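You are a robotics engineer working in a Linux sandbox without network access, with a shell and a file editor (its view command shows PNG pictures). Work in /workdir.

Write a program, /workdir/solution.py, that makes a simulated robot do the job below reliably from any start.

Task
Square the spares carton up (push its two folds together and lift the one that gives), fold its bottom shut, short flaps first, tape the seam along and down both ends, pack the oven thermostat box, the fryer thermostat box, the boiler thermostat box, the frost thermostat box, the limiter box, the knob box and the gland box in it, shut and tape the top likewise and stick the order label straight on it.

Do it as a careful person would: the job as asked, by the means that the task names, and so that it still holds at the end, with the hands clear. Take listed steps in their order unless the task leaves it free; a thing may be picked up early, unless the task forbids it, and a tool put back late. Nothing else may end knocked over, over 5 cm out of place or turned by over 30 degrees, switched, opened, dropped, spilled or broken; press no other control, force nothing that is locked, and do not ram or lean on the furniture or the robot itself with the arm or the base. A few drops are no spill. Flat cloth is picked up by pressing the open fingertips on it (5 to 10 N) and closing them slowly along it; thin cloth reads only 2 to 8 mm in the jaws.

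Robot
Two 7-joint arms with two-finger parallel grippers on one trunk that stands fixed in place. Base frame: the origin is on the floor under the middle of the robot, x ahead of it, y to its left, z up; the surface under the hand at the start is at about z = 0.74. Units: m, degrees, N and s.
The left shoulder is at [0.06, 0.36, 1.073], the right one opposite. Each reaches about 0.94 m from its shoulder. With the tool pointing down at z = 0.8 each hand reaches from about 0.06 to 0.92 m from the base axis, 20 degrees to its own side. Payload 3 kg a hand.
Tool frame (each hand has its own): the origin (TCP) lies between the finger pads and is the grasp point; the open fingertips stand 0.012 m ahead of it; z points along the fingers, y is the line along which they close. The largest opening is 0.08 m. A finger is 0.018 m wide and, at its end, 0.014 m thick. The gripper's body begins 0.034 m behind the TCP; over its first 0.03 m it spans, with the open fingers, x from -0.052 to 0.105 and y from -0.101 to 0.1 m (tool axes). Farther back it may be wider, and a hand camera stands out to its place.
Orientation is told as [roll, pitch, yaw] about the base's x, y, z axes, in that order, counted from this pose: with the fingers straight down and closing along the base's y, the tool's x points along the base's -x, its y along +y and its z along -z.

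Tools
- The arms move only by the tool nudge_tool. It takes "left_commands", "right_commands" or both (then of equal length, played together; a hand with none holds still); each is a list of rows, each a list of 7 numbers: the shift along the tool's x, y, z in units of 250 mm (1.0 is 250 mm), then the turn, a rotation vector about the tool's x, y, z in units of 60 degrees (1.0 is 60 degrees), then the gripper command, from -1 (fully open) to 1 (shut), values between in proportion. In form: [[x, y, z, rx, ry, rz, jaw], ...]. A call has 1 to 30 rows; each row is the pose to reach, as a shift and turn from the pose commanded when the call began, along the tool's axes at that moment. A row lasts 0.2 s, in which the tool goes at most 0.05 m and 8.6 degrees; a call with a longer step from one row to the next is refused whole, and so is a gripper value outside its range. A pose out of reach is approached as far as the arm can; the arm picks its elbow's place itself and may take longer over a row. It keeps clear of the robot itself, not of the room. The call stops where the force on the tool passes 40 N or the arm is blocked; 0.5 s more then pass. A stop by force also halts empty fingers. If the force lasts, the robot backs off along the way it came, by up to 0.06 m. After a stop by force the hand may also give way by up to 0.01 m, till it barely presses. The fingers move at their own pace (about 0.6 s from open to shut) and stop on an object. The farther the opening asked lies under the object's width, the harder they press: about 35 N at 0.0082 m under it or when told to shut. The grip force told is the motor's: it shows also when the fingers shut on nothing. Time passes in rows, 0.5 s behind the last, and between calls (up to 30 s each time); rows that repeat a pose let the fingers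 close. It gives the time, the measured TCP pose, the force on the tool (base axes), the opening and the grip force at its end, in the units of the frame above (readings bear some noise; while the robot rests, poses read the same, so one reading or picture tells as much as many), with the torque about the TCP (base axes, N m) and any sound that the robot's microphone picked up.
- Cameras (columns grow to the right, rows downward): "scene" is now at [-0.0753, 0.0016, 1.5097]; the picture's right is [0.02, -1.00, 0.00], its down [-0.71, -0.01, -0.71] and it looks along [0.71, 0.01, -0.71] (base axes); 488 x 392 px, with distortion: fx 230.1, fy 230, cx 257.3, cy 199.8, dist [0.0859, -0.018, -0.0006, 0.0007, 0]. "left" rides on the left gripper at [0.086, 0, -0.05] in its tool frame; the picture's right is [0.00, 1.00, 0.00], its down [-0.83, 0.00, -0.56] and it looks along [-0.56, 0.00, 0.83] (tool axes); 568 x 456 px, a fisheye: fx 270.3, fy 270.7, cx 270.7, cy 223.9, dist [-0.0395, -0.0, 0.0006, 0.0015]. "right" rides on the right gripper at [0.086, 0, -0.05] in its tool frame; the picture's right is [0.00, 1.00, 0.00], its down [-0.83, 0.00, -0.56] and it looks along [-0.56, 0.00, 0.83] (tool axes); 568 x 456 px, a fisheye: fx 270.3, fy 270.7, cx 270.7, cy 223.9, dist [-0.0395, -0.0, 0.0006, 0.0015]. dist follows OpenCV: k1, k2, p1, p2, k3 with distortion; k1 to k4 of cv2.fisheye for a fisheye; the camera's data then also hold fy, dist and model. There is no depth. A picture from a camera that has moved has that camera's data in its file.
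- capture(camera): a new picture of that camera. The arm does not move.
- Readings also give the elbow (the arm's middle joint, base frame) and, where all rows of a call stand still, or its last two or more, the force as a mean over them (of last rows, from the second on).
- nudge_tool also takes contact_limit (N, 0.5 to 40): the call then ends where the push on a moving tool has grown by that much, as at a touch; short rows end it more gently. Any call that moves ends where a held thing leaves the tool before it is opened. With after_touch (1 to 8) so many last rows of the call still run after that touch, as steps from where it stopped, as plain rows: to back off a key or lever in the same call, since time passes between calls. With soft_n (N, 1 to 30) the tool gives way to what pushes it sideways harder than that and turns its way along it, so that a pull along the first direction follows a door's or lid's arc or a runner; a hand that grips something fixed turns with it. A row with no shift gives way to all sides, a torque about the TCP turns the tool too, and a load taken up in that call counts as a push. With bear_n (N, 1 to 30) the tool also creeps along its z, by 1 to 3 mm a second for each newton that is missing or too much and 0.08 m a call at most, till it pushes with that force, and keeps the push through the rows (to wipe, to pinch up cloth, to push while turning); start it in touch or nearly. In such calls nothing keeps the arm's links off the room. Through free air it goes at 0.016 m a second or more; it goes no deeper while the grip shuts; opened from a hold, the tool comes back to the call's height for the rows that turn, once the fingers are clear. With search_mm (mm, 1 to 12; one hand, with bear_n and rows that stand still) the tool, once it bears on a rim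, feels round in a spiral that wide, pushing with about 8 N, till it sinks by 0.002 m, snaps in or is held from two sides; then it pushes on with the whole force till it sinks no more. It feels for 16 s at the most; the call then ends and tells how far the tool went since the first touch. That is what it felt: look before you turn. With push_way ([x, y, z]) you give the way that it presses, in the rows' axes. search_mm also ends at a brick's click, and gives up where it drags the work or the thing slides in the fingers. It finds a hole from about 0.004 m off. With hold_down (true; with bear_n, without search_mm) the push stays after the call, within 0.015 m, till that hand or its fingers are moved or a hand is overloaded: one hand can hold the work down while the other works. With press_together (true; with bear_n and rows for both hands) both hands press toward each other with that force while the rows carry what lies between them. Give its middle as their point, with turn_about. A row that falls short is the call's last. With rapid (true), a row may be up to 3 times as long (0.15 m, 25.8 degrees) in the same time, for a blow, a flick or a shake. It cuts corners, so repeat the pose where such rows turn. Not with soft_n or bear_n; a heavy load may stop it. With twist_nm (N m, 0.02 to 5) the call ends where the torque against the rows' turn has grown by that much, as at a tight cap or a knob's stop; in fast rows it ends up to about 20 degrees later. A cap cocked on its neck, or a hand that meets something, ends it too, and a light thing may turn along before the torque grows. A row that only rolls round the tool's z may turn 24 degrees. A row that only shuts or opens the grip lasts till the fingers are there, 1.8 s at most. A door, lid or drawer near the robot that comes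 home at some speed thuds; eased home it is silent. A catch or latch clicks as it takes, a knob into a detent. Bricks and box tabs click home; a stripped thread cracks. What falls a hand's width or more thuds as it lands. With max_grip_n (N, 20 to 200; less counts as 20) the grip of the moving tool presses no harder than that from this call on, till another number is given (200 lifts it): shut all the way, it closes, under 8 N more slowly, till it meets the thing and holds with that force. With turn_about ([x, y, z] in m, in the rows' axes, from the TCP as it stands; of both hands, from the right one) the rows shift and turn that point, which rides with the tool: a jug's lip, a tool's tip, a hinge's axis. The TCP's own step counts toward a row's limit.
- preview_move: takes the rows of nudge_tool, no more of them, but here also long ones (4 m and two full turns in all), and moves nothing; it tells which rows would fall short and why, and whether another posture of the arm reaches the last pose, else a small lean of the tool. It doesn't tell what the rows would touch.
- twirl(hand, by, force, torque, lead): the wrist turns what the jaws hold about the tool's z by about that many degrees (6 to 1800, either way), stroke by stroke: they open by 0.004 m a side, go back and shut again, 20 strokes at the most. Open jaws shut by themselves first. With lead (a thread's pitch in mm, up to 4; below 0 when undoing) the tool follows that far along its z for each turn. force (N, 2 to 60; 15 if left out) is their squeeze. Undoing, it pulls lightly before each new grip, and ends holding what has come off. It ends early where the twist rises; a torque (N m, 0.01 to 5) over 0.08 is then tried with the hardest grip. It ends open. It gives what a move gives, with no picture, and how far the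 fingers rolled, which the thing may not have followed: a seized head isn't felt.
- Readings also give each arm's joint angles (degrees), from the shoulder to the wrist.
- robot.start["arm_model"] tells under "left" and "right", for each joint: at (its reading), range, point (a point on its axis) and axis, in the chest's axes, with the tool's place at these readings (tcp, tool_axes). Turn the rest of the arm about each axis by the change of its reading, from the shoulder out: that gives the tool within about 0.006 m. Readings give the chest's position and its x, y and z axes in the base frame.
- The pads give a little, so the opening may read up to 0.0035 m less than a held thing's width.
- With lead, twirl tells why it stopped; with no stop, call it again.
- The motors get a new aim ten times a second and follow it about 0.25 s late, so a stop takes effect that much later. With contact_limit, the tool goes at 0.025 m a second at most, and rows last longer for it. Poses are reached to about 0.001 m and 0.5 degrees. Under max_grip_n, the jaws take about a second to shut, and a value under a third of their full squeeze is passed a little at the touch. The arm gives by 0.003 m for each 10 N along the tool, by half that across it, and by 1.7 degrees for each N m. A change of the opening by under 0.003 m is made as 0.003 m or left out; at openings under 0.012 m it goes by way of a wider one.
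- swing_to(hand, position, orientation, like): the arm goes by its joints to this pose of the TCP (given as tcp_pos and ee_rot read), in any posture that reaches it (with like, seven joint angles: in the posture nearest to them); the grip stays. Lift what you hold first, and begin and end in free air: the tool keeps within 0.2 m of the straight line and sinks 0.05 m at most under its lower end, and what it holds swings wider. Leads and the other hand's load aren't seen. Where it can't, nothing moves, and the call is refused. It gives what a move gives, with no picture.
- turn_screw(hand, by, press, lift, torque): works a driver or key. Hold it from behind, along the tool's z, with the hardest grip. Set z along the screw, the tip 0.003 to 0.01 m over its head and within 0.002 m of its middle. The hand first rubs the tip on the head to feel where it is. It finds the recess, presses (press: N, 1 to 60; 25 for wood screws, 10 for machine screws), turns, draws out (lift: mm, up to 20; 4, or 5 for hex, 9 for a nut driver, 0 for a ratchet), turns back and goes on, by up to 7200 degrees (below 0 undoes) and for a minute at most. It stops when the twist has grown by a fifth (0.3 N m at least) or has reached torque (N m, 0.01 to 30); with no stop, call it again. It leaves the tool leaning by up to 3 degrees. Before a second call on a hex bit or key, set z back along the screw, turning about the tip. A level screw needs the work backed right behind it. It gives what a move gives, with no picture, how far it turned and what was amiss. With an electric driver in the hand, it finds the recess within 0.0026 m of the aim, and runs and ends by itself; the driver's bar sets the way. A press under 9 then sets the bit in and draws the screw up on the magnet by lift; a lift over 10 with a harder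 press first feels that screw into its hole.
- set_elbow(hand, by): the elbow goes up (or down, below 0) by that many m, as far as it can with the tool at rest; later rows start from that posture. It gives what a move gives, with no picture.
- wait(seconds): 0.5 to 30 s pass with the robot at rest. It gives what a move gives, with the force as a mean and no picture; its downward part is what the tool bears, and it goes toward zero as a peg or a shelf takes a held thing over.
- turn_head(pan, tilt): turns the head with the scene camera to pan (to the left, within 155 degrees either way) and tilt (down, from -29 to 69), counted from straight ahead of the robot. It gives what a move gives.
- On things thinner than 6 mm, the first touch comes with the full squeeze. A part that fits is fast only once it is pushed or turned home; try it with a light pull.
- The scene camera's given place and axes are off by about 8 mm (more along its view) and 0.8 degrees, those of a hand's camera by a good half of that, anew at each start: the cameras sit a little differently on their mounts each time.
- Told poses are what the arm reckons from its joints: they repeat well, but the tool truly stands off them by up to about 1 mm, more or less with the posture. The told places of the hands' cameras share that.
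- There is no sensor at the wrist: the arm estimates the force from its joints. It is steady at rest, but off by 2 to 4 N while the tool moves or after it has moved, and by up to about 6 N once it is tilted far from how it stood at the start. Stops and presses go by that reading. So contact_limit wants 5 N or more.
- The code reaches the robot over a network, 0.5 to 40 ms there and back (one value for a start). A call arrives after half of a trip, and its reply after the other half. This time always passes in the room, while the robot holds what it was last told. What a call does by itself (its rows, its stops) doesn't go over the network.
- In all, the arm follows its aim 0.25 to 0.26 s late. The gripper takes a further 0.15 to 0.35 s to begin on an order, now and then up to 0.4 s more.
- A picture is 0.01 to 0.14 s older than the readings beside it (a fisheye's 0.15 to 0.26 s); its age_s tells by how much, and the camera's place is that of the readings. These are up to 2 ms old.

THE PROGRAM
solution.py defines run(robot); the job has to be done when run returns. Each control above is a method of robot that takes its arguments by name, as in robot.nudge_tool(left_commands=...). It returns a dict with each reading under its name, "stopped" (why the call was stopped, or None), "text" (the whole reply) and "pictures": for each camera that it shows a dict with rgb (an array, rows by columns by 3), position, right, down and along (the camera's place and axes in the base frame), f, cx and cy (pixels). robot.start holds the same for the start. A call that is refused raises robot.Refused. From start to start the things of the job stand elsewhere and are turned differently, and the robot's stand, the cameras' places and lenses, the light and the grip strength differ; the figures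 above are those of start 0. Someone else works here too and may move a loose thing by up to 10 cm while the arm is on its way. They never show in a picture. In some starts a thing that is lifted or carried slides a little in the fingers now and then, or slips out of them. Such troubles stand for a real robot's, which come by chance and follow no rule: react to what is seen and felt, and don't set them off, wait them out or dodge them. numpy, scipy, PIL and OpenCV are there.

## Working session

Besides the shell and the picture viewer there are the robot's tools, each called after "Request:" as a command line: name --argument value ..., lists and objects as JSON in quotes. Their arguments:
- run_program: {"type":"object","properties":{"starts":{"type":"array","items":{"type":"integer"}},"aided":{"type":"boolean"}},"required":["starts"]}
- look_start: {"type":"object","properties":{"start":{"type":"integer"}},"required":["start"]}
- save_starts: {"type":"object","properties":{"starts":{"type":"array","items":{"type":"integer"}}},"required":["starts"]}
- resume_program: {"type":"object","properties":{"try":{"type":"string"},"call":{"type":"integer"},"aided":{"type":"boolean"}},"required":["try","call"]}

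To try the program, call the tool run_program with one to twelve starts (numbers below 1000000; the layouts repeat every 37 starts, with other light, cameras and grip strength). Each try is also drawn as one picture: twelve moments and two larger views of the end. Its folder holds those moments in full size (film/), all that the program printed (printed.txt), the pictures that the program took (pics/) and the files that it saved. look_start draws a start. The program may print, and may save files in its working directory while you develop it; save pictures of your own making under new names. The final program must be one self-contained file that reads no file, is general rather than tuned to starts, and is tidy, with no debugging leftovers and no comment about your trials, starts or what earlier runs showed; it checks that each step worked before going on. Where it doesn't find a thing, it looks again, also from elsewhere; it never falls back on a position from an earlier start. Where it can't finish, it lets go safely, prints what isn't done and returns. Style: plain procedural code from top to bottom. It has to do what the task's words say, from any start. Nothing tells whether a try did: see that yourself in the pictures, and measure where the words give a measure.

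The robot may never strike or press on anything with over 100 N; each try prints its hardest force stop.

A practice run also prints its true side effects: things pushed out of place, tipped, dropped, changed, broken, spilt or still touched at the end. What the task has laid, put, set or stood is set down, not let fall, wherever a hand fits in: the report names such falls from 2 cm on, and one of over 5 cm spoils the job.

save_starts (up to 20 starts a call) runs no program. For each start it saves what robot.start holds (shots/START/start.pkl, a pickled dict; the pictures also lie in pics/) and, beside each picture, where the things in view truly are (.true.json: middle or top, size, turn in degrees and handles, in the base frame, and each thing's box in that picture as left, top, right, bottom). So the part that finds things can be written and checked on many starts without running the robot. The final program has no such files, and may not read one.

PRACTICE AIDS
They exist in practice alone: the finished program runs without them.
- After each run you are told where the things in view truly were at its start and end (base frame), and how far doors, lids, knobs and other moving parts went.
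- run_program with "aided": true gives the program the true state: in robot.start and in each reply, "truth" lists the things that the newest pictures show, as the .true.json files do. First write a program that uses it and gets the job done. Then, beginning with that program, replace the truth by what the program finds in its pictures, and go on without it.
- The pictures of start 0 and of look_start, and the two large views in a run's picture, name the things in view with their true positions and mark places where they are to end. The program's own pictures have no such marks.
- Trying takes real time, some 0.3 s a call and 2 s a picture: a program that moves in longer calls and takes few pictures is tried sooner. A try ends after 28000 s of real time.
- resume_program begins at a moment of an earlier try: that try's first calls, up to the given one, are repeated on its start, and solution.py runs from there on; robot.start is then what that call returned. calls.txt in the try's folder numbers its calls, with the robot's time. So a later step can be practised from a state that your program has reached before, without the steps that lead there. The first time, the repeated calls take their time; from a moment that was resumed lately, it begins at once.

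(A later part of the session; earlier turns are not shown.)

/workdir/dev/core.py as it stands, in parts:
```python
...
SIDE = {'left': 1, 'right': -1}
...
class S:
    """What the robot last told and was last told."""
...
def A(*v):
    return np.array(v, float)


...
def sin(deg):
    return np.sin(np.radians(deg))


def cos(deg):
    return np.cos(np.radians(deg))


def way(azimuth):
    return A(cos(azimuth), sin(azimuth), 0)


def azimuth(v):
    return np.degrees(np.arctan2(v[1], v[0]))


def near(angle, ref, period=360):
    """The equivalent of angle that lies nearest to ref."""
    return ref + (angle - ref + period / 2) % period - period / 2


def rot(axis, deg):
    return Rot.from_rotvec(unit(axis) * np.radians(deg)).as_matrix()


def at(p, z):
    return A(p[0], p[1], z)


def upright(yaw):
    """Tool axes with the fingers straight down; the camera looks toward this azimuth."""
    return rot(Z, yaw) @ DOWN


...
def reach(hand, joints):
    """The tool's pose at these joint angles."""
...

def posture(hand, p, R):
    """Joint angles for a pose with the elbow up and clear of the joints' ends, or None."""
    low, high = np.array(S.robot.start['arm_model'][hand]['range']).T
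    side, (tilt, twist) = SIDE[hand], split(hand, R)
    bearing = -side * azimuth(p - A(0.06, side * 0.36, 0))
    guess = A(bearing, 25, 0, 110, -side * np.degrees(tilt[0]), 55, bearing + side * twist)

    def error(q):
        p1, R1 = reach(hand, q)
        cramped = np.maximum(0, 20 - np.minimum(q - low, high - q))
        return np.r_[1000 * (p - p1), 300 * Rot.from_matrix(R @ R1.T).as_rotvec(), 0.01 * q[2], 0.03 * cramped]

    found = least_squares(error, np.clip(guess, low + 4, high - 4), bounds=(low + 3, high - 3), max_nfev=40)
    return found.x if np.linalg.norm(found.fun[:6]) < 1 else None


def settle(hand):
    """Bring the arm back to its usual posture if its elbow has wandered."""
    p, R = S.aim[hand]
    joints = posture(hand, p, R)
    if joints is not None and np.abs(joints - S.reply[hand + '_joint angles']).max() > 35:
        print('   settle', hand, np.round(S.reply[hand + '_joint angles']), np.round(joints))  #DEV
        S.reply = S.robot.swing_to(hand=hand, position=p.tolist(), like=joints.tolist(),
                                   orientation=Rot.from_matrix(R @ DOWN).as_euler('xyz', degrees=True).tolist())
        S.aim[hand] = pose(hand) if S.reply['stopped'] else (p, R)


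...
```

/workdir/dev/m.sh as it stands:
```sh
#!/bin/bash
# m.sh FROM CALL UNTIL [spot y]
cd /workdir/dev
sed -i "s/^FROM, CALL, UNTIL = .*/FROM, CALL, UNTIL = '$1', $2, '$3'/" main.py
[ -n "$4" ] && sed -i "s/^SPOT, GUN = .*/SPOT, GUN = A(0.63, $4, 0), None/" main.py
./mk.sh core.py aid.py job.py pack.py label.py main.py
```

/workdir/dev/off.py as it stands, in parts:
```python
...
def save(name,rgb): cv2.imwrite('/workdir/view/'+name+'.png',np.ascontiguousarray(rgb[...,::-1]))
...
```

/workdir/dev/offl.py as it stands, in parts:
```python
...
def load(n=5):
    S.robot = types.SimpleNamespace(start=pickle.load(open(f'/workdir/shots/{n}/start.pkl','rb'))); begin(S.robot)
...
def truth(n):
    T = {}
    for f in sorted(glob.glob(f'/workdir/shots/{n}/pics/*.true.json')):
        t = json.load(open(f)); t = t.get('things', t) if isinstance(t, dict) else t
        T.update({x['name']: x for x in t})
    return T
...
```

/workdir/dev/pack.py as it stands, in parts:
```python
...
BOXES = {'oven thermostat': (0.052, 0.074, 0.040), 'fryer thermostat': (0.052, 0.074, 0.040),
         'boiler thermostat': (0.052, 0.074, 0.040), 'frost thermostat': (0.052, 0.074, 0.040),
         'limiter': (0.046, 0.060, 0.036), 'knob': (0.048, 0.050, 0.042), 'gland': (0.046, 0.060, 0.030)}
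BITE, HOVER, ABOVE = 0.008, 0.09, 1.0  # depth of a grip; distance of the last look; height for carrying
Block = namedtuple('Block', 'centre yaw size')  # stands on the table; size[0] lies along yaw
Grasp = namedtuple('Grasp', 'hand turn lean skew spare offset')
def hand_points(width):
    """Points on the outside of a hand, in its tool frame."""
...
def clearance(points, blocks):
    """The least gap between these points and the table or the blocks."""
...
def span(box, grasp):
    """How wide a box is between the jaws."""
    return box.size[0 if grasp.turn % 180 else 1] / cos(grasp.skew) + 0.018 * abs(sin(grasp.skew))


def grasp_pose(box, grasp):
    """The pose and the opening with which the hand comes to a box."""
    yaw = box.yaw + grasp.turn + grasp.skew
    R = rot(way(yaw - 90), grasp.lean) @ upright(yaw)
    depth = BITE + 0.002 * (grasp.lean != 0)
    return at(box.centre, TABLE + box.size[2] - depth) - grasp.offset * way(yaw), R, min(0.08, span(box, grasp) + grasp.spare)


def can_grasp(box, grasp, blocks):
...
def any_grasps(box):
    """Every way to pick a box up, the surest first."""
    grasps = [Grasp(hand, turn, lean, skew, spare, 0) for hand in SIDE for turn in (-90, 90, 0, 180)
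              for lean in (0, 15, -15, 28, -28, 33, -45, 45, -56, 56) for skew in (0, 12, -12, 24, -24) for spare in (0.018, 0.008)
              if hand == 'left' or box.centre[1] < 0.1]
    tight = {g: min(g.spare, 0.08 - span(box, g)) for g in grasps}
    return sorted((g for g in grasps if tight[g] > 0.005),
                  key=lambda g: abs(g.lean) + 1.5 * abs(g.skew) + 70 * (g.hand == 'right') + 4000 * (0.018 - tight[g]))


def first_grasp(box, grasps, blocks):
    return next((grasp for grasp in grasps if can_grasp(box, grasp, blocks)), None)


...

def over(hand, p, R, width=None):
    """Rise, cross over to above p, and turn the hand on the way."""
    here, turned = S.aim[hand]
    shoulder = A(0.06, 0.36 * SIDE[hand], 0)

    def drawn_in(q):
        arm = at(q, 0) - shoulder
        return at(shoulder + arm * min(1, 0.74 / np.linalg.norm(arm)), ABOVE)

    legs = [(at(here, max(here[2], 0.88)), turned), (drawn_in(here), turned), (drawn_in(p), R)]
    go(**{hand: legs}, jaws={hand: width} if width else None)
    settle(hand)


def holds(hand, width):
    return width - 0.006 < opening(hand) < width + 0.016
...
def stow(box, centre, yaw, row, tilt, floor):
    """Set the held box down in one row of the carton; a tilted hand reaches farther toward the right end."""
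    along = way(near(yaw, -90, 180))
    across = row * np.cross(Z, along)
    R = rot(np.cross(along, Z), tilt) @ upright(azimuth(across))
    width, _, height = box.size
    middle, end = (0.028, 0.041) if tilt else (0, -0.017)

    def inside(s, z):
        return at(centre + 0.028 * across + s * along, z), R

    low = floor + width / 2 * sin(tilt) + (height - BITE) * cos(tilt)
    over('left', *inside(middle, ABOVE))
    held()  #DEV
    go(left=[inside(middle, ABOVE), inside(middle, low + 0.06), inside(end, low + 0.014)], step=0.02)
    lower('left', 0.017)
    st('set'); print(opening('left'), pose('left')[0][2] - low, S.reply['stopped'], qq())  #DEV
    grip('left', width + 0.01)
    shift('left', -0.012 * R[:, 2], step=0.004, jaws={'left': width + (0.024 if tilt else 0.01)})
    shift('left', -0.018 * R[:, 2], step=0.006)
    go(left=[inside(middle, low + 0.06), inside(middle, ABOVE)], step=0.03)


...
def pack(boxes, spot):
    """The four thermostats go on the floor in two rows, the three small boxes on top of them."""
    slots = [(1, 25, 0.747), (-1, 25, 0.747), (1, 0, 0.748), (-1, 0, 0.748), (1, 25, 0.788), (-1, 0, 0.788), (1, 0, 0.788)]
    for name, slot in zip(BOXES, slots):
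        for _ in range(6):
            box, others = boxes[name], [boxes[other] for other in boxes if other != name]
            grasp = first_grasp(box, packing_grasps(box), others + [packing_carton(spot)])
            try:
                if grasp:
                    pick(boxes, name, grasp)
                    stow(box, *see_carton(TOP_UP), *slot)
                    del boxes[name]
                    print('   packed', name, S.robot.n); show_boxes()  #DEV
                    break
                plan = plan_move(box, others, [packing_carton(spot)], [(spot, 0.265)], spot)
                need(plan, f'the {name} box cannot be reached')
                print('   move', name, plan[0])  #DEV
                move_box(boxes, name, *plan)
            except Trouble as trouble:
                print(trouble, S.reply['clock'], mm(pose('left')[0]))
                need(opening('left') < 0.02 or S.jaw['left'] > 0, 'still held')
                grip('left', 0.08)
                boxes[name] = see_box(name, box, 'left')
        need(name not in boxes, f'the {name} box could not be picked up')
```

Request:
resume_program --try "070_start5" --call 166 --aided true

```text
start 5: the program ran to its end; ended at 389 s after 33 calls; force stops 0; side effects: sp fryer is still touched; sp carton back top is still touched; picture: runs/071_start5/film.png
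truly, at the start (base frame, m): spares carton middle [0.635, 0.07, 0.742], turned -90.0 degrees; oven thermostat box middle [0.53, 0.245, 0.76], turned -113.0 degrees; spares carton inside top [0.59, 0.07, 0.828], turned -90.0 degrees; fryer thermostat box middle [0.645, 0.265, 0.76], turned -93.0 degrees; boiler thermostat box middle [0.841, 0.105, 0.76], turned 126.0 degrees; frost thermostat box middle [0.593, 0.42, 0.76], turned 90.0 degrees; limiter box middle [0.909, 0.337, 0.758], turned 97.0 degrees; knob box middle [0.897, 0.27, 0.761], turned -177.0 degrees; gland box middle [0.822, 0.192, 0.755], turned 82.0 degrees; order label middle [0.675, -0.485, 0.815], turned -90.0 degrees; spares carton back bottom flap middle [0.541, -0.1, 0.752], turned to 0.0 degrees (shut 90.0, open 0.0); spares carton back wall middle [0.635, -0.1, 0.752], turned to 178.0 degrees (shut 90.0, open 0.0); spares carton front bottom flap middle [0.541, 0.07, 0.742], turned to 0.0 degrees (shut 90.0, open 0.0); spares carton back top flap middle [0.729, -0.1, 0.752], turned to 0.0 degrees (shut 90.0, open 0.0); red tape gun middle [0.654, -0.325, 0.769], turned 0.0 degrees; spares carton left bottom flap middle [0.545, 0.105, 0.749], turned to 0.0 degrees (shut 90.0, open 0.0)
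truly, at the end (base frame, m): spares carton middle [0.722, -0.031, 0.792], turned -90.0 degrees; oven thermostat box middle [0.676, -0.081, 0.767], turned -92.0 degrees; spares carton inside top [0.635, -0.031, 0.748], turned -90.0 degrees; fryer thermostat box middle [0.592, -0.076, 0.794], turned 90.0 degrees; boiler thermostat box middle [0.7, 0.481, 0.76], turned 0.0 degrees; frost thermostat box middle [0.593, 0.42, 0.76], turned 90.0 degrees; limiter box middle [0.909, 0.337, 0.758], turned 97.0 degrees; knob box middle [0.897, 0.27, 0.761], turned -177.0 degrees; gland box middle [0.822, 0.192, 0.755], turned 82.0 degrees; order label middle [0.675, -0.485, 0.815], turned -90.0 degrees; spares carton back wall middle [0.548, -0.032, 0.792], turned to 90.1 degrees (shut 90.0, open 0.0); spares carton back bottom flap middle [0.591, -0.032, 0.742], turned to 90.1 degrees (shut 90.0, open 0.0); spares carton right bottom flap middle [0.635, -0.11, 0.746], turned to 89.9 degrees (shut 90.0, open 0.0); spares carton right wall middle [0.635, -0.153, 0.792], turned to 89.9 degrees (shut 90.0, open 0.0); spares carton front bottom flap middle [0.678, -0.031, 0.742], turned to 90.1 degrees (shut 90.0, open 0.0); spares carton back top flap middle [0.541, -0.032, 0.886], turned to -9.0 degrees (shut 90.0, open 0.0)
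truly, parts that move: spares carton back bottom flap turns from 90 (shut) to 0 (open) degrees: 0 at the start, 0 to 90.3 on the way, 90.1 at the end; spares carton back wall turns from 90 (shut) to 0 (open) degrees: 178 at the start, 45 to 178 on the way, 90.1 at the end; spares carton front bottom flap turns from 90 (shut) to 0 (open) degrees: 0 at the start, 0 to 90.3 on the way, 90.1 at the end; spares carton back top flap turns from 90 (shut) to 0 (open) degrees: 0 at the start, -25.2 to 0.9 on the way, -9 at the end; spares carton left bottom flap turns from 90 (shut) to 0 (open) degrees: 0 at the start, 0 to 99.3 on the way, 89.9 at the end; spares carton left wall turns from 90 (shut) to 0 (open) degrees: 2 at the start, 2 to 135 on the way, 89.9 at the end; spares carton right wall turns from 90 (shut) to 0 (open) degrees: 2 at the start, 2 to 135 on the way, 89.9 at the end; spares carton right bottom flap turns from 90 (shut) to 0 (open) degrees: -0 at the start, -0 to 97.8 on the way, 89.9 at the end
== pack call 166 t 335.7
   settle left [-25. -10.  38. 139.   8.  49. -15.] [ 13.  -8.  -0. 139.  -0.  49. -10.]
   gripped oven thermostat 0.0511 18.3 qL[ 12 24  1 141 -2 15 -8] qR[-36 27 17 109 62 90 44] 349.7
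   carton [634 -30 0] -90.0 89.9
   held oven thermostat box [-14 -0 12] 25
set F [-1 -1 0] [-4 1 -2] lag [0 -0 -0] [-0 -1 0] th=90  [635 -31 748] -90.0 tilt 90 
0.0511 -0.002589923990431009 None qL[24 52 12 88 25 30 10] qR[-36 27 17 109 62 90 44]
   packed oven thermostat 186
   ove[676 -80 767]87/0
   gripped fryer thermostat 0.0511 18.8 qL[ 12 34 -2 119  4 26  4] qR[-36 27 17 109 62 90 44] 377.3
   carton [634 -30 0] -90.0 89.9
   held fryer thermostat box [-14 -0 12] 25
stopped in row 12 (left hand): the arm was blocked (hand on something outside); the commanded pose is now the measured one 389.4 [606 -71 806]
TROUBLE still held qL[ 13  46  25 103  11  22 -160] qR[-36 27 17 109 62 90 44]
end F [-3 -2 -0] [-4 -1 -2] lag [0 0 0] [0 -0 0] th=90 rbf=90 fbf=90 bbf=90 [635 -31 748] -90.0 tilt 90
```

```bash
cd /workdir; ls runs/071_start5 runs/071_start5/film; tail -5 runs/071_start5/calls.txt | cut -c1-600
```

```text
runs/071_start5:
calls.txt
film
film.png
log.pkl
pics
printed.txt
solution.py

runs/071_start5/film:
00_27s.png
01_51s.png
02_74s.png
03_101s.png
04_124s.png
05_151s.png
06_182s.png
07_216s.png
08_256s.png
09_323s.png
10_361s.png
11_389s.png
195 383.2 s nudge_tool
196 386.1 s nudge_tool
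197 386.2 s capture
198 389.4 s nudge_tool
199 389.4 s capture
```

View /workdir/runs/071_start5/film.png

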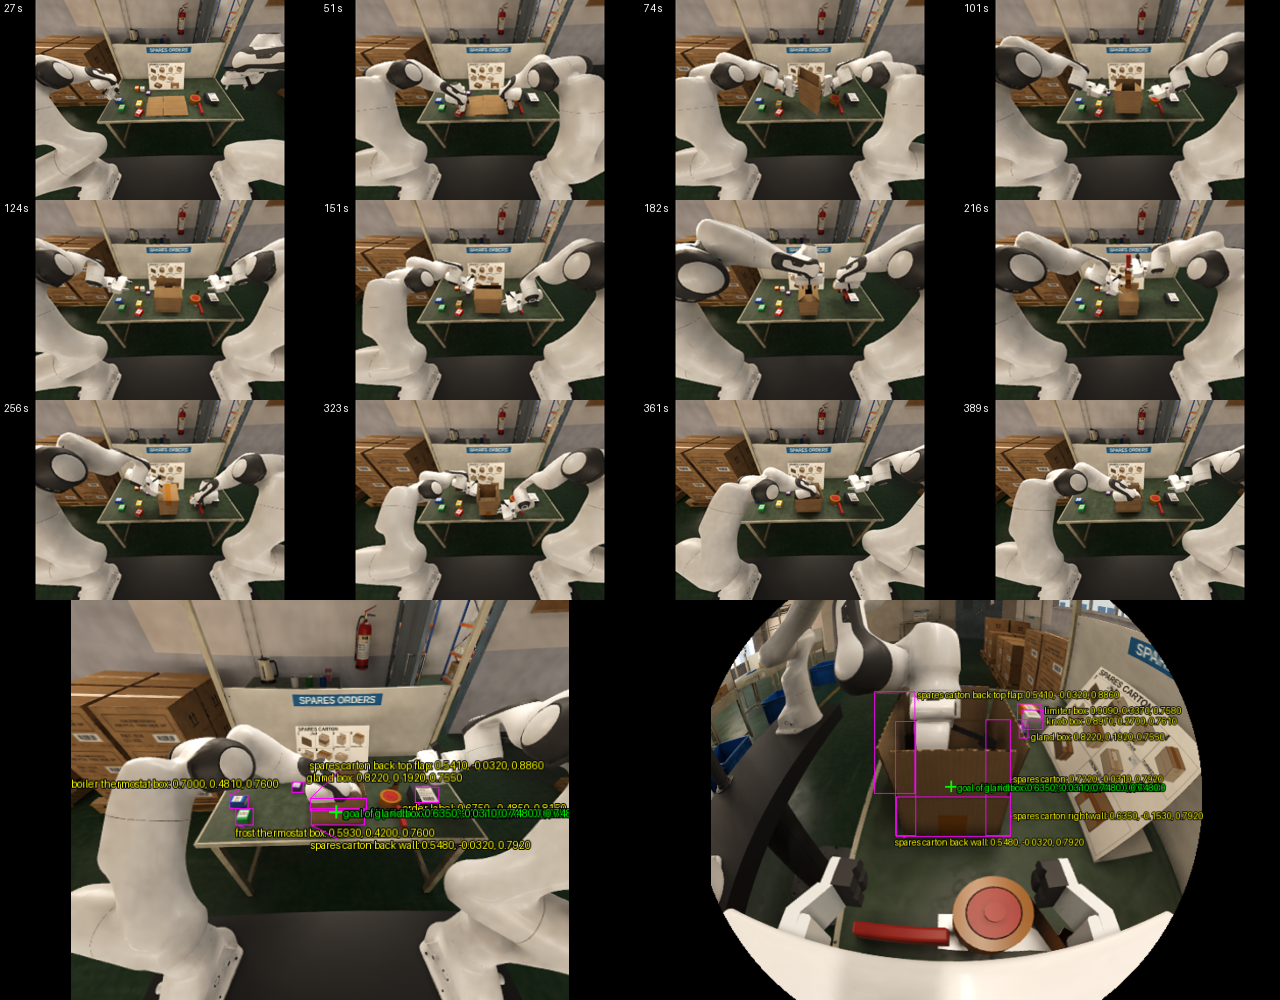

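```bash
cd /workdir/dev; cat offl.py | head -30; cat > w1.py <<'E'
exec(open('core.py').read())
import pickle
class R_: pass
S.robot=R_(); S.robot.start=pickle.load(open('../shots/5/start.pkl','rb'))
m=S.robot.start['arm_model']['left']; print(m['range'])
def joints_at(hand,q):
    model = S.robot.start['arm_model'][hand]
    turns = Rot.from_rotvec(np.radians(q - A(*model['at']))[:, None] * np.array(model['axis'])).as_matrix()
    R, p = np.eye(3), np.zeros(3); out=[]
    for turn, point,ax in zip(turns, np.array(model['point']),np.array(model['axis'])):
        out.append((R@point+p+S.robot.start['chest position'],R@ax))
        R, p = R @ turn, p + R @ (point - turn @ point)
    return out
for q in ([13,46,25,103,11,22,-160],[24,52,12,88,25,30,10]):
    print([np.round(x,3) for x in joints_at('left',A(*q))[5]], reach('left',A(*q))[0])
for y in (-0.08,0,0.1):
  for row in (1,-1):
    for along,tilt,s,z in ((-Y,25,.041,.785),(Y,25,.041,.785),(Y,25,.028,1.0),(Y,0,-.017,.777)):
        across=row*X; R = rot(np.cross(along, Z), tilt) @ upright(azimuth(across))
        p=A(.63,y,z)+.028*across+s*along; q=posture('left',p,R)
        print(y,row,along[1],tilt,None if q is None else (np.round(q), np.round(joints_at('left',q)[5][0]-A(.63,y,0),3)))
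E
python w1.py
```

```text
import pickle, types
exec(open('/workdir/dev/core.py').read())
def load(n=5):
    S.robot = types.SimpleNamespace(start=pickle.load(open(f'/workdir/shots/{n}/start.pkl','rb'))); begin(S.robot)
load()
np.set_printoptions(precision=3, suppress=True, linewidth=160)
import json, glob
def truth(n):
    T = {}
    for f in sorted(glob.glob(f'/workdir/shots/{n}/pics/*.true.json')):
        t = json.load(open(f)); t = t.get('things', t) if isinstance(t, dict) else t
        T.update({x['name']: x for x in t})
    return T
def flat_of(T):
    c = T['spares carton inside']; u = way(c['yaw'])
    return at(A(*c['top']) + 0.045 * np.cross(Z, u) + 0.085 * u, 0), c['yaw']
[[-164.0, 164.0], [-99.0, 99.0], [-164.0, 164.0], [6.0, 174.0], [-164.0, 164.0], [-33.0, 179.0], [-209.0, 119.0]]
[array([0.524, 0.047, 0.979]), array([ 0.328,  0.856, -0.4  ])] [ 0.60531581 -0.06677654  0.80242341]
[array([0.572, 0.026, 0.969]), array([ 0.169,  0.892, -0.42 ])] [ 0.65839743 -0.0752633   0.7882091 ]
-0.08 1 -1.0 25 (array([37., 56.,  0., 79., 36., 35.,  8.]), array([-0.059,  0.058,  0.967]))
-0.08 1 1.0 25 (array([ 39.,  64.,  -0.,  59., -20.,  74.,  47.]), array([-0.032,  0.012,  1.   ]))
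-0.08 1 1.0 25 (array([ 40.,  53.,  -0.,  47., -19.,  96.,  41.]), array([-0.039, -0.008,  1.212]))
-0.08 1 1.0 0 (array([37., 60.,  0., 69., -0., 51., 37.]), array([-0.042,  0.036,  0.984]))
-0.08 -1 -1.0 25 (array([  39.,   49.,    2.,   93.,   41.,   28., -175.]), array([-0.116,  0.054,  0.969]))
-0.08 -1 1.0 25 (array([  41.,   54.,   -0.,   78.,  -20.,   67., -128.]), array([-0.082,  0.016,  1.002]))
-0.08 -1 1.0 25 (array([  43.,   39.,   -0.,   70.,  -18.,   88., -134.]), array([-0.089, -0.002,  1.214]))
-0.08 -1 1.0 0 (array([  40.,   51.,    0.,   86.,   -0.,   43., -140.]), array([-0.095,  0.04 ,  0.984]))
0 1 -1.0 25 (array([32., 49.,  0., 92., 42., 33., -2.]), array([-0.06 ,  0.043,  0.974]))
0 1 1.0 25 (array([ 33.,  53.,  -0.,  80., -23.,  64.,  46.]), array([-0.033,  0.011,  1.   ]))
0 1 1.0 25 (array([ 35.,  38.,  -0.,  74., -20.,  84.,  40.]), array([-0.04 , -0.009,  1.211]))
0 1 1.0 0 (array([32., 51.,  0., 86., -0., 43., 32.]), array([-0.046,  0.03 ,  0.984]))
0 -1 -1.0 25 (array([  28.,   43.,    8.,  104.,   40.,   24., -182.]), array([-0.116,  0.043,  0.974]))
0 -1 1.0 25 (array([  35.,   45.,   -0.,   94.,  -24.,   58., -129.]), array([-0.083,  0.015,  1.001]))
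0 -1 1.0 25 (array([  37.,   28.,   -0.,   89.,  -20.,   80., -136.]), array([-0.091, -0.004,  1.213]))
0 -1 1.0 0 (array([  35.,   44.,    0.,  100.,   -0.,   36., -145.]), array([-0.1  ,  0.033,  0.984]))
0.1 1 -1.0 25 (array([ 24.,  43.,   0., 102.,  46.,  33., -14.]), array([-0.057,  0.027,  0.982]))
0.1 1 1.0 25 (array([ 28.,  45.,  -3.,  96., -25.,  54.,  43.]), array([-0.036,  0.008,  0.998]))
0.1 1 1.0 25 (array([ 27.,  27.,  -0.,  92., -23.,  75.,  36.]), array([-0.043, -0.013,  1.209]))
0.1 1 1.0 0 (array([ 25.,  44.,   0., 100.,  -0.,  36.,  25.]), array([-0.052,  0.02 ,  0.984]))
0.1 -1 -1.0 25 (array([   8.,   38.,   20.,  116.,   32.,   20., -187.]), array([-0.115,  0.037,  0.977]))
0.1 -1 1.0 25 (array([  27.,   38.,   -0.,  108.,  -29.,   50., -131.]), array([-0.085,  0.014,  1.001]))
0.1 -1 1.0 25 (array([  30.,   18.,   -0.,  104.,  -23.,   72., -141.]), array([-0.096, -0.009,  1.211]))
0.1 -1 1.0 0 (array([  27.,   37.,    0.,  113.,   -0.,   30., -153.]), array([-0.106,  0.023,  0.984]))
```

```bash
cd /workdir/dev; python - <<'E'
s=open('pack.py').read()
s=s.replace("along = way(near(yaw, -90, 180))\n    across = row * np.cross(Z, along)","along = way(near(yaw, 90, 180))\n    across = row * np.cross(along, Z)")
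s=s.replace("toward the right end","toward the left end")
s=s.replace("(0.028, 0.041) if tilt","(0.033, 0.047) if tilt")
s=s.replace("[(1, 25, 0.747), (-1, 25, 0.747), (1, 0, 0.748), (-1, 0, 0.748), (1, 25, 0.788)","[(1, 30, 0.748), (-1, 30, 0.748), (1, 0, 0.748), (-1, 0, 0.748), (1, 30, 0.788)")
open('pack.py','w').write(s)
E
./m.sh pack 166 trap2 -0.032
```

```text
(no output)
```

Request:
resume_program --try "070_start5" --call 166 --aided true

```text
start 5: the program ran to its end; ended at 463 s after 87 calls; force stops 0; side effects: none; picture: runs/072_start5/film.png
truly, at the start (base frame, m): spares carton middle [0.635, 0.07, 0.742], turned -90.0 degrees; oven thermostat box middle [0.53, 0.245, 0.76], turned -113.0 degrees; spares carton inside top [0.59, 0.07, 0.828], turned -90.0 degrees; fryer thermostat box middle [0.645, 0.265, 0.76], turned -93.0 degrees; boiler thermostat box middle [0.841, 0.105, 0.76], turned 126.0 degrees; frost thermostat box middle [0.593, 0.42, 0.76], turned 90.0 degrees; limiter box middle [0.909, 0.337, 0.758], turned 97.0 degrees; knob box middle [0.897, 0.27, 0.761], turned -177.0 degrees; gland box middle [0.822, 0.192, 0.755], turned 82.0 degrees; order label middle [0.675, -0.485, 0.815], turned -90.0 degrees; spares carton back bottom flap middle [0.541, -0.1, 0.752], turned to 0.0 degrees (shut 90.0, open 0.0); spares carton back wall middle [0.635, -0.1, 0.752], turned to 178.0 degrees (shut 90.0, open 0.0); spares carton front bottom flap middle [0.541, 0.07, 0.742], turned to 0.0 degrees (shut 90.0, open 0.0); spares carton back top flap middle [0.729, -0.1, 0.752], turned to 0.0 degrees (shut 90.0, open 0.0); red tape gun middle [0.654, -0.325, 0.769], turned 0.0 degrees; spares carton left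 bottom flap middle [0.545, 0.105, 0.749], turned to 0.0 degrees (shut 90.0, open 0.0)
truly, at the end (base frame, m): spares carton middle [0.722, -0.034, 0.792], turned -89.0 degrees; oven thermostat box middle [0.681, 0.029, 0.767], turned -90.0 degrees; spares carton inside top [0.635, -0.035, 0.748], turned -89.0 degrees; fryer thermostat box middle [0.591, 0.025, 0.767], turned 91.0 degrees; boiler thermostat box middle [0.677, -0.05, 0.766], turned 90.0 degrees; frost thermostat box middle [0.592, -0.052, 0.766], turned -89.0 degrees; limiter box middle [0.909, 0.337, 0.758], turned 97.0 degrees; knob box middle [0.897, 0.27, 0.761], turned -177.0 degrees; gland box middle [0.822, 0.192, 0.755], turned 82.0 degrees; order label middle [0.675, -0.485, 0.815], turned -90.0 degrees; spares carton back top flap middle [0.542, -0.037, 0.886], turned to -7.9 degrees (shut 90.0, open 0.0); spares carton front top flap middle [0.728, -0.033, 0.886], turned to -8.4 degrees (shut 90.0, open 0.0); spares carton right top flap middle [0.637, -0.158, 0.882], turned to -1.5 degrees (shut 90.0, open 0.0); spares carton left top flap middle [0.633, 0.087, 0.882], turned to 0.0 degrees (shut 90.0, open 0.0); spares carton back wall middle [0.548, -0.036, 0.792], turned to 90.1 degrees (shut 90.0, open 0.0); red tape gun middle [0.652, -0.324, 0.769], turned 0.0 degrees
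truly, parts that move: spares carton back bottom flap turns from 90 (shut) to 0 (open) degrees: 0 at the start, 0 to 90.2 on the way, 90.1 at the end; spares carton back wall turns from 90 (shut) to 0 (open) degrees: 178 at the start, 90.1 to 178 on the way, 90.1 at the end; spares carton front bottom flap turns from 90 (shut) to 0 (open) degrees: 0 at the start, 0 to 90.2 on the way, 90.1 at the end; spares carton back top flap turns from 90 (shut) to 0 (open) degrees: 0 at the start, -9 to 0 on the way, -7.9 at the end; spares carton left bottom flap turns from 90 (shut) to 0 (open) degrees: 0 at the start, 0 to 89.9 on the way, 89.8 at the end; spares carton left top flap turns from 90 (shut) to 0 (open) degrees: 0 at the start, 0 to 0 on the way, 0 at the end; spares carton right top flap turns from 90 (shut) to 0 (open) degrees: -0 at the start, -1.5 to -0 on the way, -1.5 at the end; spares carton left wall turns from 90 (shut) to 0 (open) degrees: 89.9 at the start, 89.9 to 89.9 on the way, 89.9 at the end
== pack call 166 t 335.7
   settle left [-25. -10.  38. 139.   8.  49. -15.] [ 13.  -8.  -0. 139.  -0.  49. -10.]
   gripped oven thermostat 0.0511 18.7 qL[ 12 24  1 141 -2 15 -8] qR[-36 27 17 109 62 90 44] 349.5
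   carton [634 -30 0] -90.0 89.9
   held oven thermostat box [-13 -1 12] 30
set F [-2 -1 -3] [-5 1 -2] lag [0 0 0] [0 -0 0] th=90  [635 -31 748] -90.0 tilt 90 
0.0511 0.007987187078897895 stopped in row 9 (left hand): the arm was blocked (forearm on something outside); the commanded pose is now the measured one qL[ 33 58  4 68 -29 74 49] qR[-36 27 17 109 62 90 44]
   packed oven thermostat 186
   ove[681 33 767]89/0
   gripped fryer thermostat 0.0511 18.6 qL[ 7 34  2 119 -4 27  9] qR[-36 27 17 109 62 90 44] 373.9
   carton [634 -30 0] -90.0 89.9
   held fryer thermostat box [-14 0 11] 30
set F [-3 -1 5] [-4 1 -1] lag [0 -0 -2] [-0 -0 0] th=90  [635 -31 748] -90.0 tilt 90 
0.0511 -0.001212812921102091 None qL[ 22  53  21  83 -42  73 -120] qR[-36 27 17 109 62 90 44]
   packed fryer thermostat 204
   ove[681 30 767]90/0 fry[591 25 767]91/0
   gripped boiler thermostat 0.0511 18.7 qL[-16 44  4 101 -6 35 -98] qR[-36 27 17 109 62 90 44] 404.4
   carton [635 -35 0] -89.0 89.9
   held boiler thermostat box [-14 -1 12] 0
set F [-1 -0 5] [-3 -0 -3] lag [-0 0 -2] [-0 -1 0] th=90  [635 -35 748] -89.0 tilt 90 
0.0511 -0.0010000000000000009 None qL[29 55 6 78 -7 47 38] qR[-35 27 17 109 62 90 44]
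   packed boiler thermostat 221
   ove[681 29 767]90/0 fry[591 25 767]91/0 boi[677 -50 766]90/4
   gripped frost thermostat 0.0511 18.6 qL[ -2 29 -4 131  5 20 -10] qR[-35 27 17 109 62 90 44] 431.7
   carton [635 -36 0] -89.0 89.9
   held frost thermostat box [-15 0 12] 0
set F [-4 0 4] [-4 1 -3] lag [1 0 -2] [-0 -0 0] th=90  [635 -35 748] -89.0 tilt 90 
0.0511 -0.0009000000000000119 None qL[ 23  49  16  92 -18  42 -131] qR[-35 27 17 109 62 90 44]
   packed frost thermostat 239
   ove[681 29 767]90/0 fry[591 25 767]91/0 boi[677 -50 766]90/4 fro[592 -52 766]91/5
the limiter box cannot be reached 451.1 [606 -36 999]
the limiter box cannot be reached 453.4 [606 -36 999]
the limiter box cannot be reached 455.3 [606 -36 999]
the limiter box cannot be reached 457.1 [606 -36 999]
the limiter box cannot be reached 459.0 [606 -36 999]
the limiter box cannot be reached 460.9 [606 -36 999]
TROUBLE the limiter box could not be picked up qL[ 17  28  23  93 -12  62 -136] qR[-35 27 17 109 62 90 44]
end F [-0 -0 -1] [-4 0 -3] lag [1 0 1] [-0 -0 0] th=90  [635 -35 748] -89.0 tilt 90
```

```bash
cd /workdir/dev; cat > w1.py <<'E'
exec(open('offl.py').read())
def joints_at(hand,q):
    model = S.robot.start['arm_model'][hand]
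    turns = Rot.from_rotvec(np.radians(q - A(*model['at']))[:, None] * np.array(model['axis'])).as_matrix()
    R, p = np.eye(3), np.zeros(3); out=[]
    for turn, point,ax in zip(turns, np.array(model['point']),np.array(model['axis'])):
        out.append((R@point+p+S.robot.start['chest position'],R@ax))
        R, p = R @ turn, p + R @ (point - turn @ point)
    return out
def rim(c,sp=9):
    t=np.linspace(-1,1,49); w=.087+.085*sin(sp); z=.843+.085*cos(sp)
    return np.vstack([np.c_[0*t+s*w,.12*t,0*t+z] for s in(-1,1)]+[np.c_[.085*t,0*t+s*.122,0*t+.924] for s in (-1,1)])+at(c,0)
def gap(q,c,sp=9,dz=0):
    p,a=joints_at('left',A(*q))[5]
    pts=p+dz*Z+np.linspace(.01,-.08,10)[:,None]*a
    return np.round(1000*np.linalg.norm(pts[:,None]-rim(c,sp)[None],axis=2).min(1)[[0,3,6,8,9]])
c=A(.635,-.031,0)
for name,q,z in (('hit',[13,46,25,103,11,22,-160],.806),('ok',[24,52,12,88,25,30,10],.7845),('hit',[33,58,4,68,-29,74,49],.7967),('ok',[22,53,21,83,-42,73,-120],.7875),('ok',[29,55,6,78,-7,47,38],.779),('ok',[23,49,16,92,-18,42,-131],.779)):
    print(name,gap(q,c,dz=z-reach('left',A(*q))[0][2]),joints_at('left',A(*q))[5])
def ik(p,R,q3):
    q0=posture('left',p,R)
    if q0 is None: return None
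    f=least_squares(lambda q:np.r_[1000*(p-reach('left',q)[0]),300*Rot.from_matrix(R@reach('left',q)[1].T).as_rotvec(),q[2]-q3],q0)
    return f.x
for y in (-0.08,0.1):
  for row in (1,-1):
    for along,tilt in ((-Y,25),(Y,20),(Y,25),(Y,30)):
        s=.117-.1*cos(tilt)+.034*sin(tilt); z=.748+.026*sin(tilt)+.032*cos(tilt)
        across=row*X; R = rot(np.cross(along, Z), tilt) @ upright(azimuth(across))
        p=A(.63,y,z)+.028*across+s*along
        print(y,row,along[1],tilt,[gap(ik(p,R,q3),A(.63,y,0)).min() for q3 in (-60,-40,-20,0,20,40,60)])
E
python w1.py
```

```text
hit [52. 66. 80. 90. 95.] (array([0.524, 0.047, 0.979]), array([ 0.328,  0.856, -0.4  ]))
ok [52. 58. 66. 73. 76.] (array([0.572, 0.026, 0.969]), array([ 0.169,  0.892, -0.42 ]))
hit [116.  94.  73.  61.  55.] (array([ 0.607, -0.029,  1.012]), array([0.748, 0.569, 0.34 ]))
ok [89. 74. 67. 68. 70.] (array([ 0.565, -0.019,  1.002]), array([0.869, 0.429, 0.248]))
ok [92. 78. 68. 62. 60.] (array([0.599, 0.008, 0.987]), array([0.605, 0.796, 0.004]))
ok [64. 60. 64. 70. 74.] (array([0.549, 0.012, 0.985]), array([ 0.735,  0.678, -0.003]))
-0.08 1 -1.0 25 [np.float64(62.0), np.float64(62.0), np.float64(60.0), np.float64(58.0), np.float64(49.0), np.float64(29.0), np.float64(19.0)]
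-0.08 1 1.0 20 [np.float64(44.0), np.float64(47.0), np.float64(52.0), np.float64(58.0), np.float64(63.0), np.float64(67.0), np.float64(70.0)]
-0.08 1 1.0 25 [np.float64(36.0), np.float64(41.0), np.float64(47.0), np.float64(54.0), np.float64(59.0), np.float64(64.0), np.float64(66.0)]
-0.08 1 1.0 30 [np.float64(28.0), np.float64(33.0), np.float64(40.0), np.float64(47.0), np.float64(53.0), np.float64(58.0), np.float64(60.0)]
-0.08 -1 -1.0 25 [np.float64(53.0), np.float64(52.0), np.float64(50.0), np.float64(44.0), np.float64(32.0), np.float64(24.0), np.float64(16.0)]
-0.08 -1 1.0 20 [np.float64(54.0), np.float64(62.0), np.float64(67.0), np.float64(70.0), np.float64(73.0), np.float64(75.0), np.float64(77.0)]
-0.08 -1 1.0 25 [np.float64(50.0), np.float64(58.0), np.float64(64.0), np.float64(68.0), np.float64(72.0), np.float64(75.0), np.float64(77.0)]
-0.08 -1 1.0 30 [np.float64(46.0), np.float64(54.0), np.float64(60.0), np.float64(64.0), np.float64(68.0), np.float64(72.0), np.float64(74.0)]
0.1 1 -1.0 25 [np.float64(77.0), np.float64(76.0), np.float64(72.0), np.float64(67.0), np.float64(60.0), np.float64(47.0), np.float64(24.0)]
0.1 1 1.0 20 [np.float64(34.0), np.float64(43.0), np.float64(48.0), np.float64(55.0), np.float64(61.0), np.float64(67.0), np.float64(71.0)]
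0.1 1 1.0 25 [np.float64(24.0), np.float64(35.0), np.float64(43.0), np.float64(51.0), np.float64(59.0), np.float64(64.0), np.float64(69.0)]
0.1 1 1.0 30 [np.float64(14.0), np.float64(27.0), np.float64(37.0), np.float64(47.0), np.float64(54.0), np.float64(61.0), np.float64(65.0)]
0.1 -1 -1.0 25 [np.float64(64.0), np.float64(64.0), np.float64(62.0), np.float64(59.0), np.float64(51.0), np.float64(30.0), np.float64(19.0)]
0.1 -1 1.0 20 [np.float64(33.0), np.float64(54.0), np.float64(64.0), np.float64(69.0), np.float64(72.0), np.float64(74.0), np.float64(77.0)]
0.1 -1 1.0 25 [np.float64(30.0), np.float64(52.0), np.float64(62.0), np.float64(67.0), np.float64(71.0), np.float64(74.0), np.float64(76.0)]
0.1 -1 1.0 30 [np.float64(29.0), np.float64(49.0), np.float64(58.0), np.float64(64.0), np.float64(68.0), np.float64(71.0), np.float64(74.0)]
```

```bash
cd /workdir/dev; cat p2.py; cat > w2.py <<'E'
exec(open('offl.py').read()); exec(open('pack.py').read())
T=truth(5)
B={k:Block(at(T[k+' box']['centre'],0),T[k+' box']['yaw'],BOXES[k]) for k in BOXES}
for name in ('limiter','knob'):
    box=B[name]; others=[B[k] for k in B if k!=name]; out=[]
    for turn in (-90,90,0,180):
      for lean in (0,15,-15,28,-28,33,-45,45,-56,56):
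        for skew in (0,6,-6,12,-12,24,-24):
          for spare in (0.008,0.004):
            for off in (0,0.012,-0.012):
              g=Grasp('left',turn,lean,skew,spare,off); p,R,w=grasp_pose(box,g)
              if can_grasp(box,g,[]) if abs(lean)>20 and abs(near(box.yaw+turn,0,180))<30 else False:
                out.append((round(1000*clearance(np.vstack([hand_points(w)-b*Z for b in (0,.03,.06,.09)])@R.T+p,others),1),tuple(g)))
    print(name,sorted(out)[::-1][:8])
E
time python w2.py
```

```text
exec(open('/workdir/dev/offl.py').read()); exec(open('job.py').read()); exec(open('pack.py').read())
import time,sys
for n in range(int(sys.argv[1]),37,2):
    load(n); T = truth(n); t0=time.time()
    B={k:Block(at(T[k+' box']['centre'],0),T[k+' box']['yaw'],BOXES[k]) for k in BOXES}
    m,yaw=flat_of(T); gun=T.get('red tape gun'); spot=A(0.63,np.clip(m[1]-0.03,-0.08,0.08),0); C=packing_carton(spot)
    barred=[(spot,0.265),(m-0.205*way(yaw),0.09)]
    out=[]
    def mv(k,obs,bar):
        r=plan_move(B[k],[b for j,b in B.items() if j!=k],obs,bar,spot)
        out.append(k[:3]+(str(tuple(r[0])[:5]) if r else 'FAIL'))
        if r: B[k]=r[1]
    for k in sorted(BOXES,key=lambda k:np.linalg.norm(B[k].centre-spot))*2:
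        if any(np.linalg.norm(B[k].centre-q)<r for q,r in barred) or not first_grasp(B[k],packing_grasps(B[k]),[C]):
            mv(k,[Block(m,yaw,(0.41,0.275,0.016))],barred)
    out.append('|')
    for k in BOXES:
        if not first_grasp(B[k],packing_grasps(B[k]),[b for j,b in B.items() if j!=k]+[C]): mv(k,[C],barred[:1])
        del B[k]
    print(n,' '.join(out).replace(', ',','),'%.1fs'%(time.time()-t0),flush=True)
limiter [(np.float64(3.7), ('left', -90, 28, 24, 0.008, -0.012)), (np.float64(3.7), ('left', -90, 28, 24, 0.004, -0.012)), (np.float64(1.3), ('left', 90, -28, 0, 0.004, 0.012)), (np.float64(1.3), ('left', -90, 28, 0, 0.004, -0.012)), (np.float64(0.8), ('left', 90, -56, -6, 0.004, -0.012)), (np.float64(0.7), ('left', 90, -28, 6, 0.004, 0.012)), (np.float64(0.7), ('left', 90, -45, -6, 0.004, -0.012)), (np.float64(0.7), ('left', -90, 28, 6, 0.004, -0.012))]
knob [(np.float64(5.4), ('left', 0, -28, 24, 0.008, -0.012)), (np.float64(4.7), ('left', 0, -28, 24, 0.004, -0.012)), (np.float64(1.7), ('left', 0, -45, 24, 0.008, -0.012)), (np.float64(1.7), ('left', 0, -45, 24, 0.004, -0.012)), (np.float64(1.4), ('left', 0, -56, 24, 0.008, -0.012)), (np.float64(1.4), ('left', 0, -56, 24, 0.004, -0.012)), (np.float64(1.2), ('left', 180, 28, 0, 0.004, 0.012)), (np.float64(1.2), ('left', 0, -28, 0, 0.004, -0.012))]
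real	0m31.341s
user	0m30.826s
sys	0m0.083s
```

```bash
cd /workdir/dev; python - <<'E'
s=open('pack.py').read()
a=s.index('    grasps = [Grasp(hand, turn, lean'); b=s.index('def first_grasp')
s=s[:a]+'''    hands = [hand for hand in SIDE if hand == 'left' or box.centre[1] < 0.1]
    grasps = [Grasp(*choice) for choice in product(hands, (-90, 90, 0, 180), (0, 15, -15, 28, -28, 33, -45, 45, -56, 56),
                                                   (0, 12, -12, 24, -24), (0.018, 0.008, 0.004), (0, 0.011, -0.011))]
    tight = {g: min(g.spare, 0.08 - span(box, g)) for g in grasps}
    return sorted((g for g in grasps if tight[g] > 0.0035 and not (g.skew and g.offset)), key=lambda g: (
        abs(g.lean) + 1.5 * abs(g.skew) + 70 * (g.hand == 'right') + 4000 * (0.018 - tight[g]) + 2000 * abs(g.offset)))


'''+s[b:]
s=s.replace("BITE, HOVER, ABOVE = 0.008","BITE, HOVER, ABOVE = 0.005")
s=s.replace("depth = BITE + 0.002 * (grasp.lean != 0)","depth = 0.01 if grasp.lean else BITE")
s=s.replace("def over(hand, p, R, width=None):","def over(hand, p, R, width=None, swivel=0):").replace("    settle(hand)\n\n\ndef holds","    settle(hand, swivel)\n\n\ndef holds")
s=s.replace("over('left', *inside(middle, ABOVE))","over('left', *inside(middle, ABOVE), swivel=40)")
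open('pack.py','w').write(s)
s=open('core.py').read()
s=s.replace("def posture(hand, p, R):","def posture(hand, p, R, swivel=0):").replace("0.01 * q[2],","0.01 * (q[2] - swivel),")
s=s.replace('''def settle(hand):
    """Bring the arm back to its usual posture if its elbow has wandered."""''','''def settle(hand, swivel=0):
    """Bring the arm back to its usual posture if its elbow has wandered, or swing the elbow out by swivel degrees."""''')
s=s.replace("joints = posture(hand, p, R)\n    if joints is not None and np.abs(joints - S.reply[hand + '_joint angles']).max() > 35:","joints = posture(hand, p, R, swivel)\n    if joints is not None and np.abs(joints - S.reply[hand + '_joint angles']).max() > (10 if swivel else 35):")
open('core.py','w').write(s)
E
./m.sh pack 166 end -0.032; timeout 500 python p2.py 5 | head -1
```

```text
5 boi('left',-90,15,0,0.018) fry('left',-90,0,0,0.018) kno('left',0,-15,0,0.004) lim('left',-90,28,0,0.018) | 3.6sTraceback (most recent call last):
  File "/workdir/dev/p2.py", line 20, in <module>
    print(n,' '.join(out).replace(', ',','),'%.1fs'%(time.time()-t0),flush=True)
    ~~~~~^^^^^^^^^^^^^^^^^^^^^^^^^^^^^^^^^^^^^^^^^^^^^^^^^^^^^^^^^^^^^^^^^^^^^^^
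BrokenPipeError: [Errno 32] Broken pipe
Exception ignored on flushing sys.stdout:
BrokenPipeError: [Errno 32] Broken pipe
```

Request:
resume_program --try "070_start5" --call 166 --aided true

```text
start 5: the program ran to its end; ended at 619 s after 172 calls; force stops 1, the hardest at 48 N; side effects: sp carton left top is still touched; sp carton back top is still touched; sp carton right top is still touched; picture: runs/073_start5/film.png
truly, at the start (base frame, m): spares carton middle [0.635, 0.07, 0.742], turned -90.0 degrees; oven thermostat box middle [0.53, 0.245, 0.76], turned -113.0 degrees; spares carton inside top [0.59, 0.07, 0.828], turned -90.0 degrees; fryer thermostat box middle [0.645, 0.265, 0.76], turned -93.0 degrees; boiler thermostat box middle [0.841, 0.105, 0.76], turned 126.0 degrees; frost thermostat box middle [0.593, 0.42, 0.76], turned 90.0 degrees; limiter box middle [0.909, 0.337, 0.758], turned 97.0 degrees; knob box middle [0.897, 0.27, 0.761], turned -177.0 degrees; gland box middle [0.822, 0.192, 0.755], turned 82.0 degrees; order label middle [0.675, -0.485, 0.815], turned -90.0 degrees; spares carton back bottom flap middle [0.541, -0.1, 0.752], turned to 0.0 degrees (shut 90.0, open 0.0); spares carton back wall middle [0.635, -0.1, 0.752], turned to 178.0 degrees (shut 90.0, open 0.0); spares carton front bottom flap middle [0.541, 0.07, 0.742], turned to 0.0 degrees (shut 90.0, open 0.0); spares carton back top flap middle [0.729, -0.1, 0.752], turned to 0.0 degrees (shut 90.0, open 0.0); red tape gun middle [0.654, -0.325, 0.769], turned 0.0 degrees; spares carton left bottom flap middle [0.545, 0.105, 0.749], turned to 0.0 degrees (shut 90.0, open 0.0)
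truly, at the end (base frame, m): spares carton middle [0.724, -0.035, 0.792], turned -89.0 degrees; oven thermostat box middle [0.681, 0.025, 0.767], turned -90.0 degrees; fryer thermostat box middle [0.593, 0.023, 0.767], turned 91.0 degrees; boiler thermostat box middle [0.679, -0.052, 0.766], turned 90.0 degrees; frost thermostat box middle [0.593, -0.053, 0.766], turned -89.0 degrees; limiter box middle [0.672, 0.02, 0.805], turned 92.0 degrees; knob box middle [0.607, -0.054, 0.807], turned 91.0 degrees; gland box middle [0.672, -0.053, 0.801], turned 90.0 degrees; order label middle [0.675, -0.485, 0.815], turned -90.0 degrees; spares carton right top flap middle [0.639, -0.152, 0.882], turned to 8.6 degrees (shut 90.0, open 0.0); spares carton left top flap middle [0.636, 0.079, 0.882], turned to 9.2 degrees (shut 90.0, open 0.0); spares carton right wall middle [0.639, -0.158, 0.792], turned to 89.9 degrees (shut 90.0, open 0.0); spares carton left wall middle [0.636, 0.085, 0.792], turned to 89.9 degrees (shut 90.0, open 0.0); spares carton back top flap middle [0.544, -0.038, 0.886], turned to -8.4 degrees (shut 90.0, open 0.0); spares carton back wall middle [0.55, -0.038, 0.792], turned to 90.1 degrees (shut 90.0, open 0.0); spares carton right bottom flap middle [0.638, -0.115, 0.745], turned to 89.8 degrees (shut 90.0, open 0.0)
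truly, parts that move: spares carton back bottom flap turns from 90 (shut) to 0 (open) degrees: 0 at the start, 0 to 90.2 on the way, 90.1 at the end; spares carton back wall turns from 90 (shut) to 0 (open) degrees: 178 at the start, 90.1 to 178 on the way, 90.1 at the end; spares carton front bottom flap turns from 90 (shut) to 0 (open) degrees: 0 at the start, 0 to 90.2 on the way, 90.1 at the end; spares carton back top flap turns from 90 (shut) to 0 (open) degrees: 0 at the start, -9 to 0 on the way, -8.4 at the end; spares carton left bottom flap turns from 90 (shut) to 0 (open) degrees: 0 at the start, 0 to 89.9 on the way, 89.8 at the end; spares carton left top flap turns from 90 (shut) to 0 (open) degrees: 0 at the start, 0 to 9.4 on the way, 9.2 at the end; spares carton right top flap turns from 90 (shut) to 0 (open) degrees: -0 at the start, -1.5 to 8.6 on the way, 8.6 at the end; spares carton left wall turns from 90 (shut) to 0 (open) degrees: 89.9 at the start, 89.9 to 89.9 on the way, 89.9 at the end
 44.] [ 26.  49.  22.  56. -37.  99.  46.]
   held limiter box [-7 -0 13] 30
set F [-2 -1 3] [-4 1 -3] lag [-1 0 -1] [0 -0 0] th=90  [635 -37 748] -89.0 tilt 90 
0.0448 -0.001546787517317627 None qL[ 26 58 17 66 -38 81 52] qR[-35 27 17 109 62 90 44]
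   packed limiter 272
   ove[678 24 767]90/0 fry[591 22 767]92/0 boi[677 -52 766]91/4 fro[591 -54 766]91/4 lim[669 20 805]92/0
   move knob Grasp(hand='left', turn=0, lean=-15, skew=0, spare=0.018, offset=0)
   settle left [ -30.   40.   47.   88.  -40.   52. -149.] [   7.   30.    0.   91.   -4.   44. -168.]
   MOVED knob [0 -9 0] -3
   gripped knob 0.0488 17.5 qL[  6  79  4  38  -7  48 -170] qR[-35 27 17 109 62 90 44] 523.3
placed F [-2 -1 2] [-5 1 -2] lag [-1 -0 0] [0 -0 0] th=90  [] None tilt 90 
   gripped knob 0.0 10.8 qL[ 8 33 -13 123 16 26 -17] qR[-35 27 17 109 62 90 44] 547.2
the knob box is not in the jaws 547.2 [619 420 777]
   MOVED knob [-69 -5 0] 1
   gripped knob 0.0466 18.1 qL[ 9 26 -13 137 17 18 -18] qR[-35 27 17 109 62 90 44] 557.1
   carton [635 -37 0] -89.0 89.9
   settle left [  32.   26.    4.   93.   -2.   61. -142.] [  11.   29.   30.   93.  -16.   62. -134.]
   held knob box [-2 1 15] 0
set F [-1 -1 6] [-3 0 -4] lag [0 0 -2] [0 -0 0] th=90  [635 -37 748] -89.0 tilt 90 
0.0466 -0.001100000000000101 None qL[ 16  46  25  93 -24  46 -128] qR[-35 27 17 109 62 90 44]
   packed knob 312
   ove[678 24 767]90/0 fry[591 22 767]92/0 boi[677 -52 766]91/4 fro[591 -54 766]91/4 lim[669 20 805]92/0 kno[605 -55 807]91/4
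   gripped gland 0.0448 18.1 qL[13 67 0 58 0 56 4] qR[-35 27 17 109 62 90 44] 589.0
   carton [635 -37 0] -89.0 89.9
   settle left [31. 35.  3. 79. -2. 66. 35.] [ 12.  38.  29.  78. -19.  68.  44.]
   held gland box [-7 -0 9] 0
set F [-0 -2 4] [-3 1 -3] lag [0 0 -2] [0 -0 0] th=90  [] None tilt 90 
0.0448 -0.001100000000000101 None qL[ 16 54 24 79 -25 52 48] qR[-35 27 17 109 62 90 44]
   packed gland 331
   ove[678 24 767]90/0 fry[591 22 767]92/0 boi[677 -52 766]91/4 fro[591 -54 766]91/4 lim[669 20 805]92/0 kno[605 -55 807]91/4 gla[670 -53 801]91/4
   settle left [-48.  29.  39. 114.  60.  78.  46.] [-14.  24.   0. 113.  72.  91.  42.]
== trap2 call 334 t 613.4
   carton [635 -37 0] -89.0 89.9
TROUBLE stopped in row 16 (left hand): the force on the tool passed its limit at 48 N (the readings are from after the stop); the commanded pose is now the measured one qL[ 0 29 11 120 82 70 51] qR[-20 31 23 120 69 70 52]
end F [-2 2 1] [-4 -1 -1] lag [0 0 0] [0 0 0] th=90 rbf=90 [] None tilt 90
```

```bash
cd /workdir/dev; python - <<'E'
from PIL import Image
im=Image.open('/workdir/runs/073_start5/film.png'); im.crop((0,600,1280,1000)).save('/workdir/view/a.png')
E
```

```text
(no output)
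```

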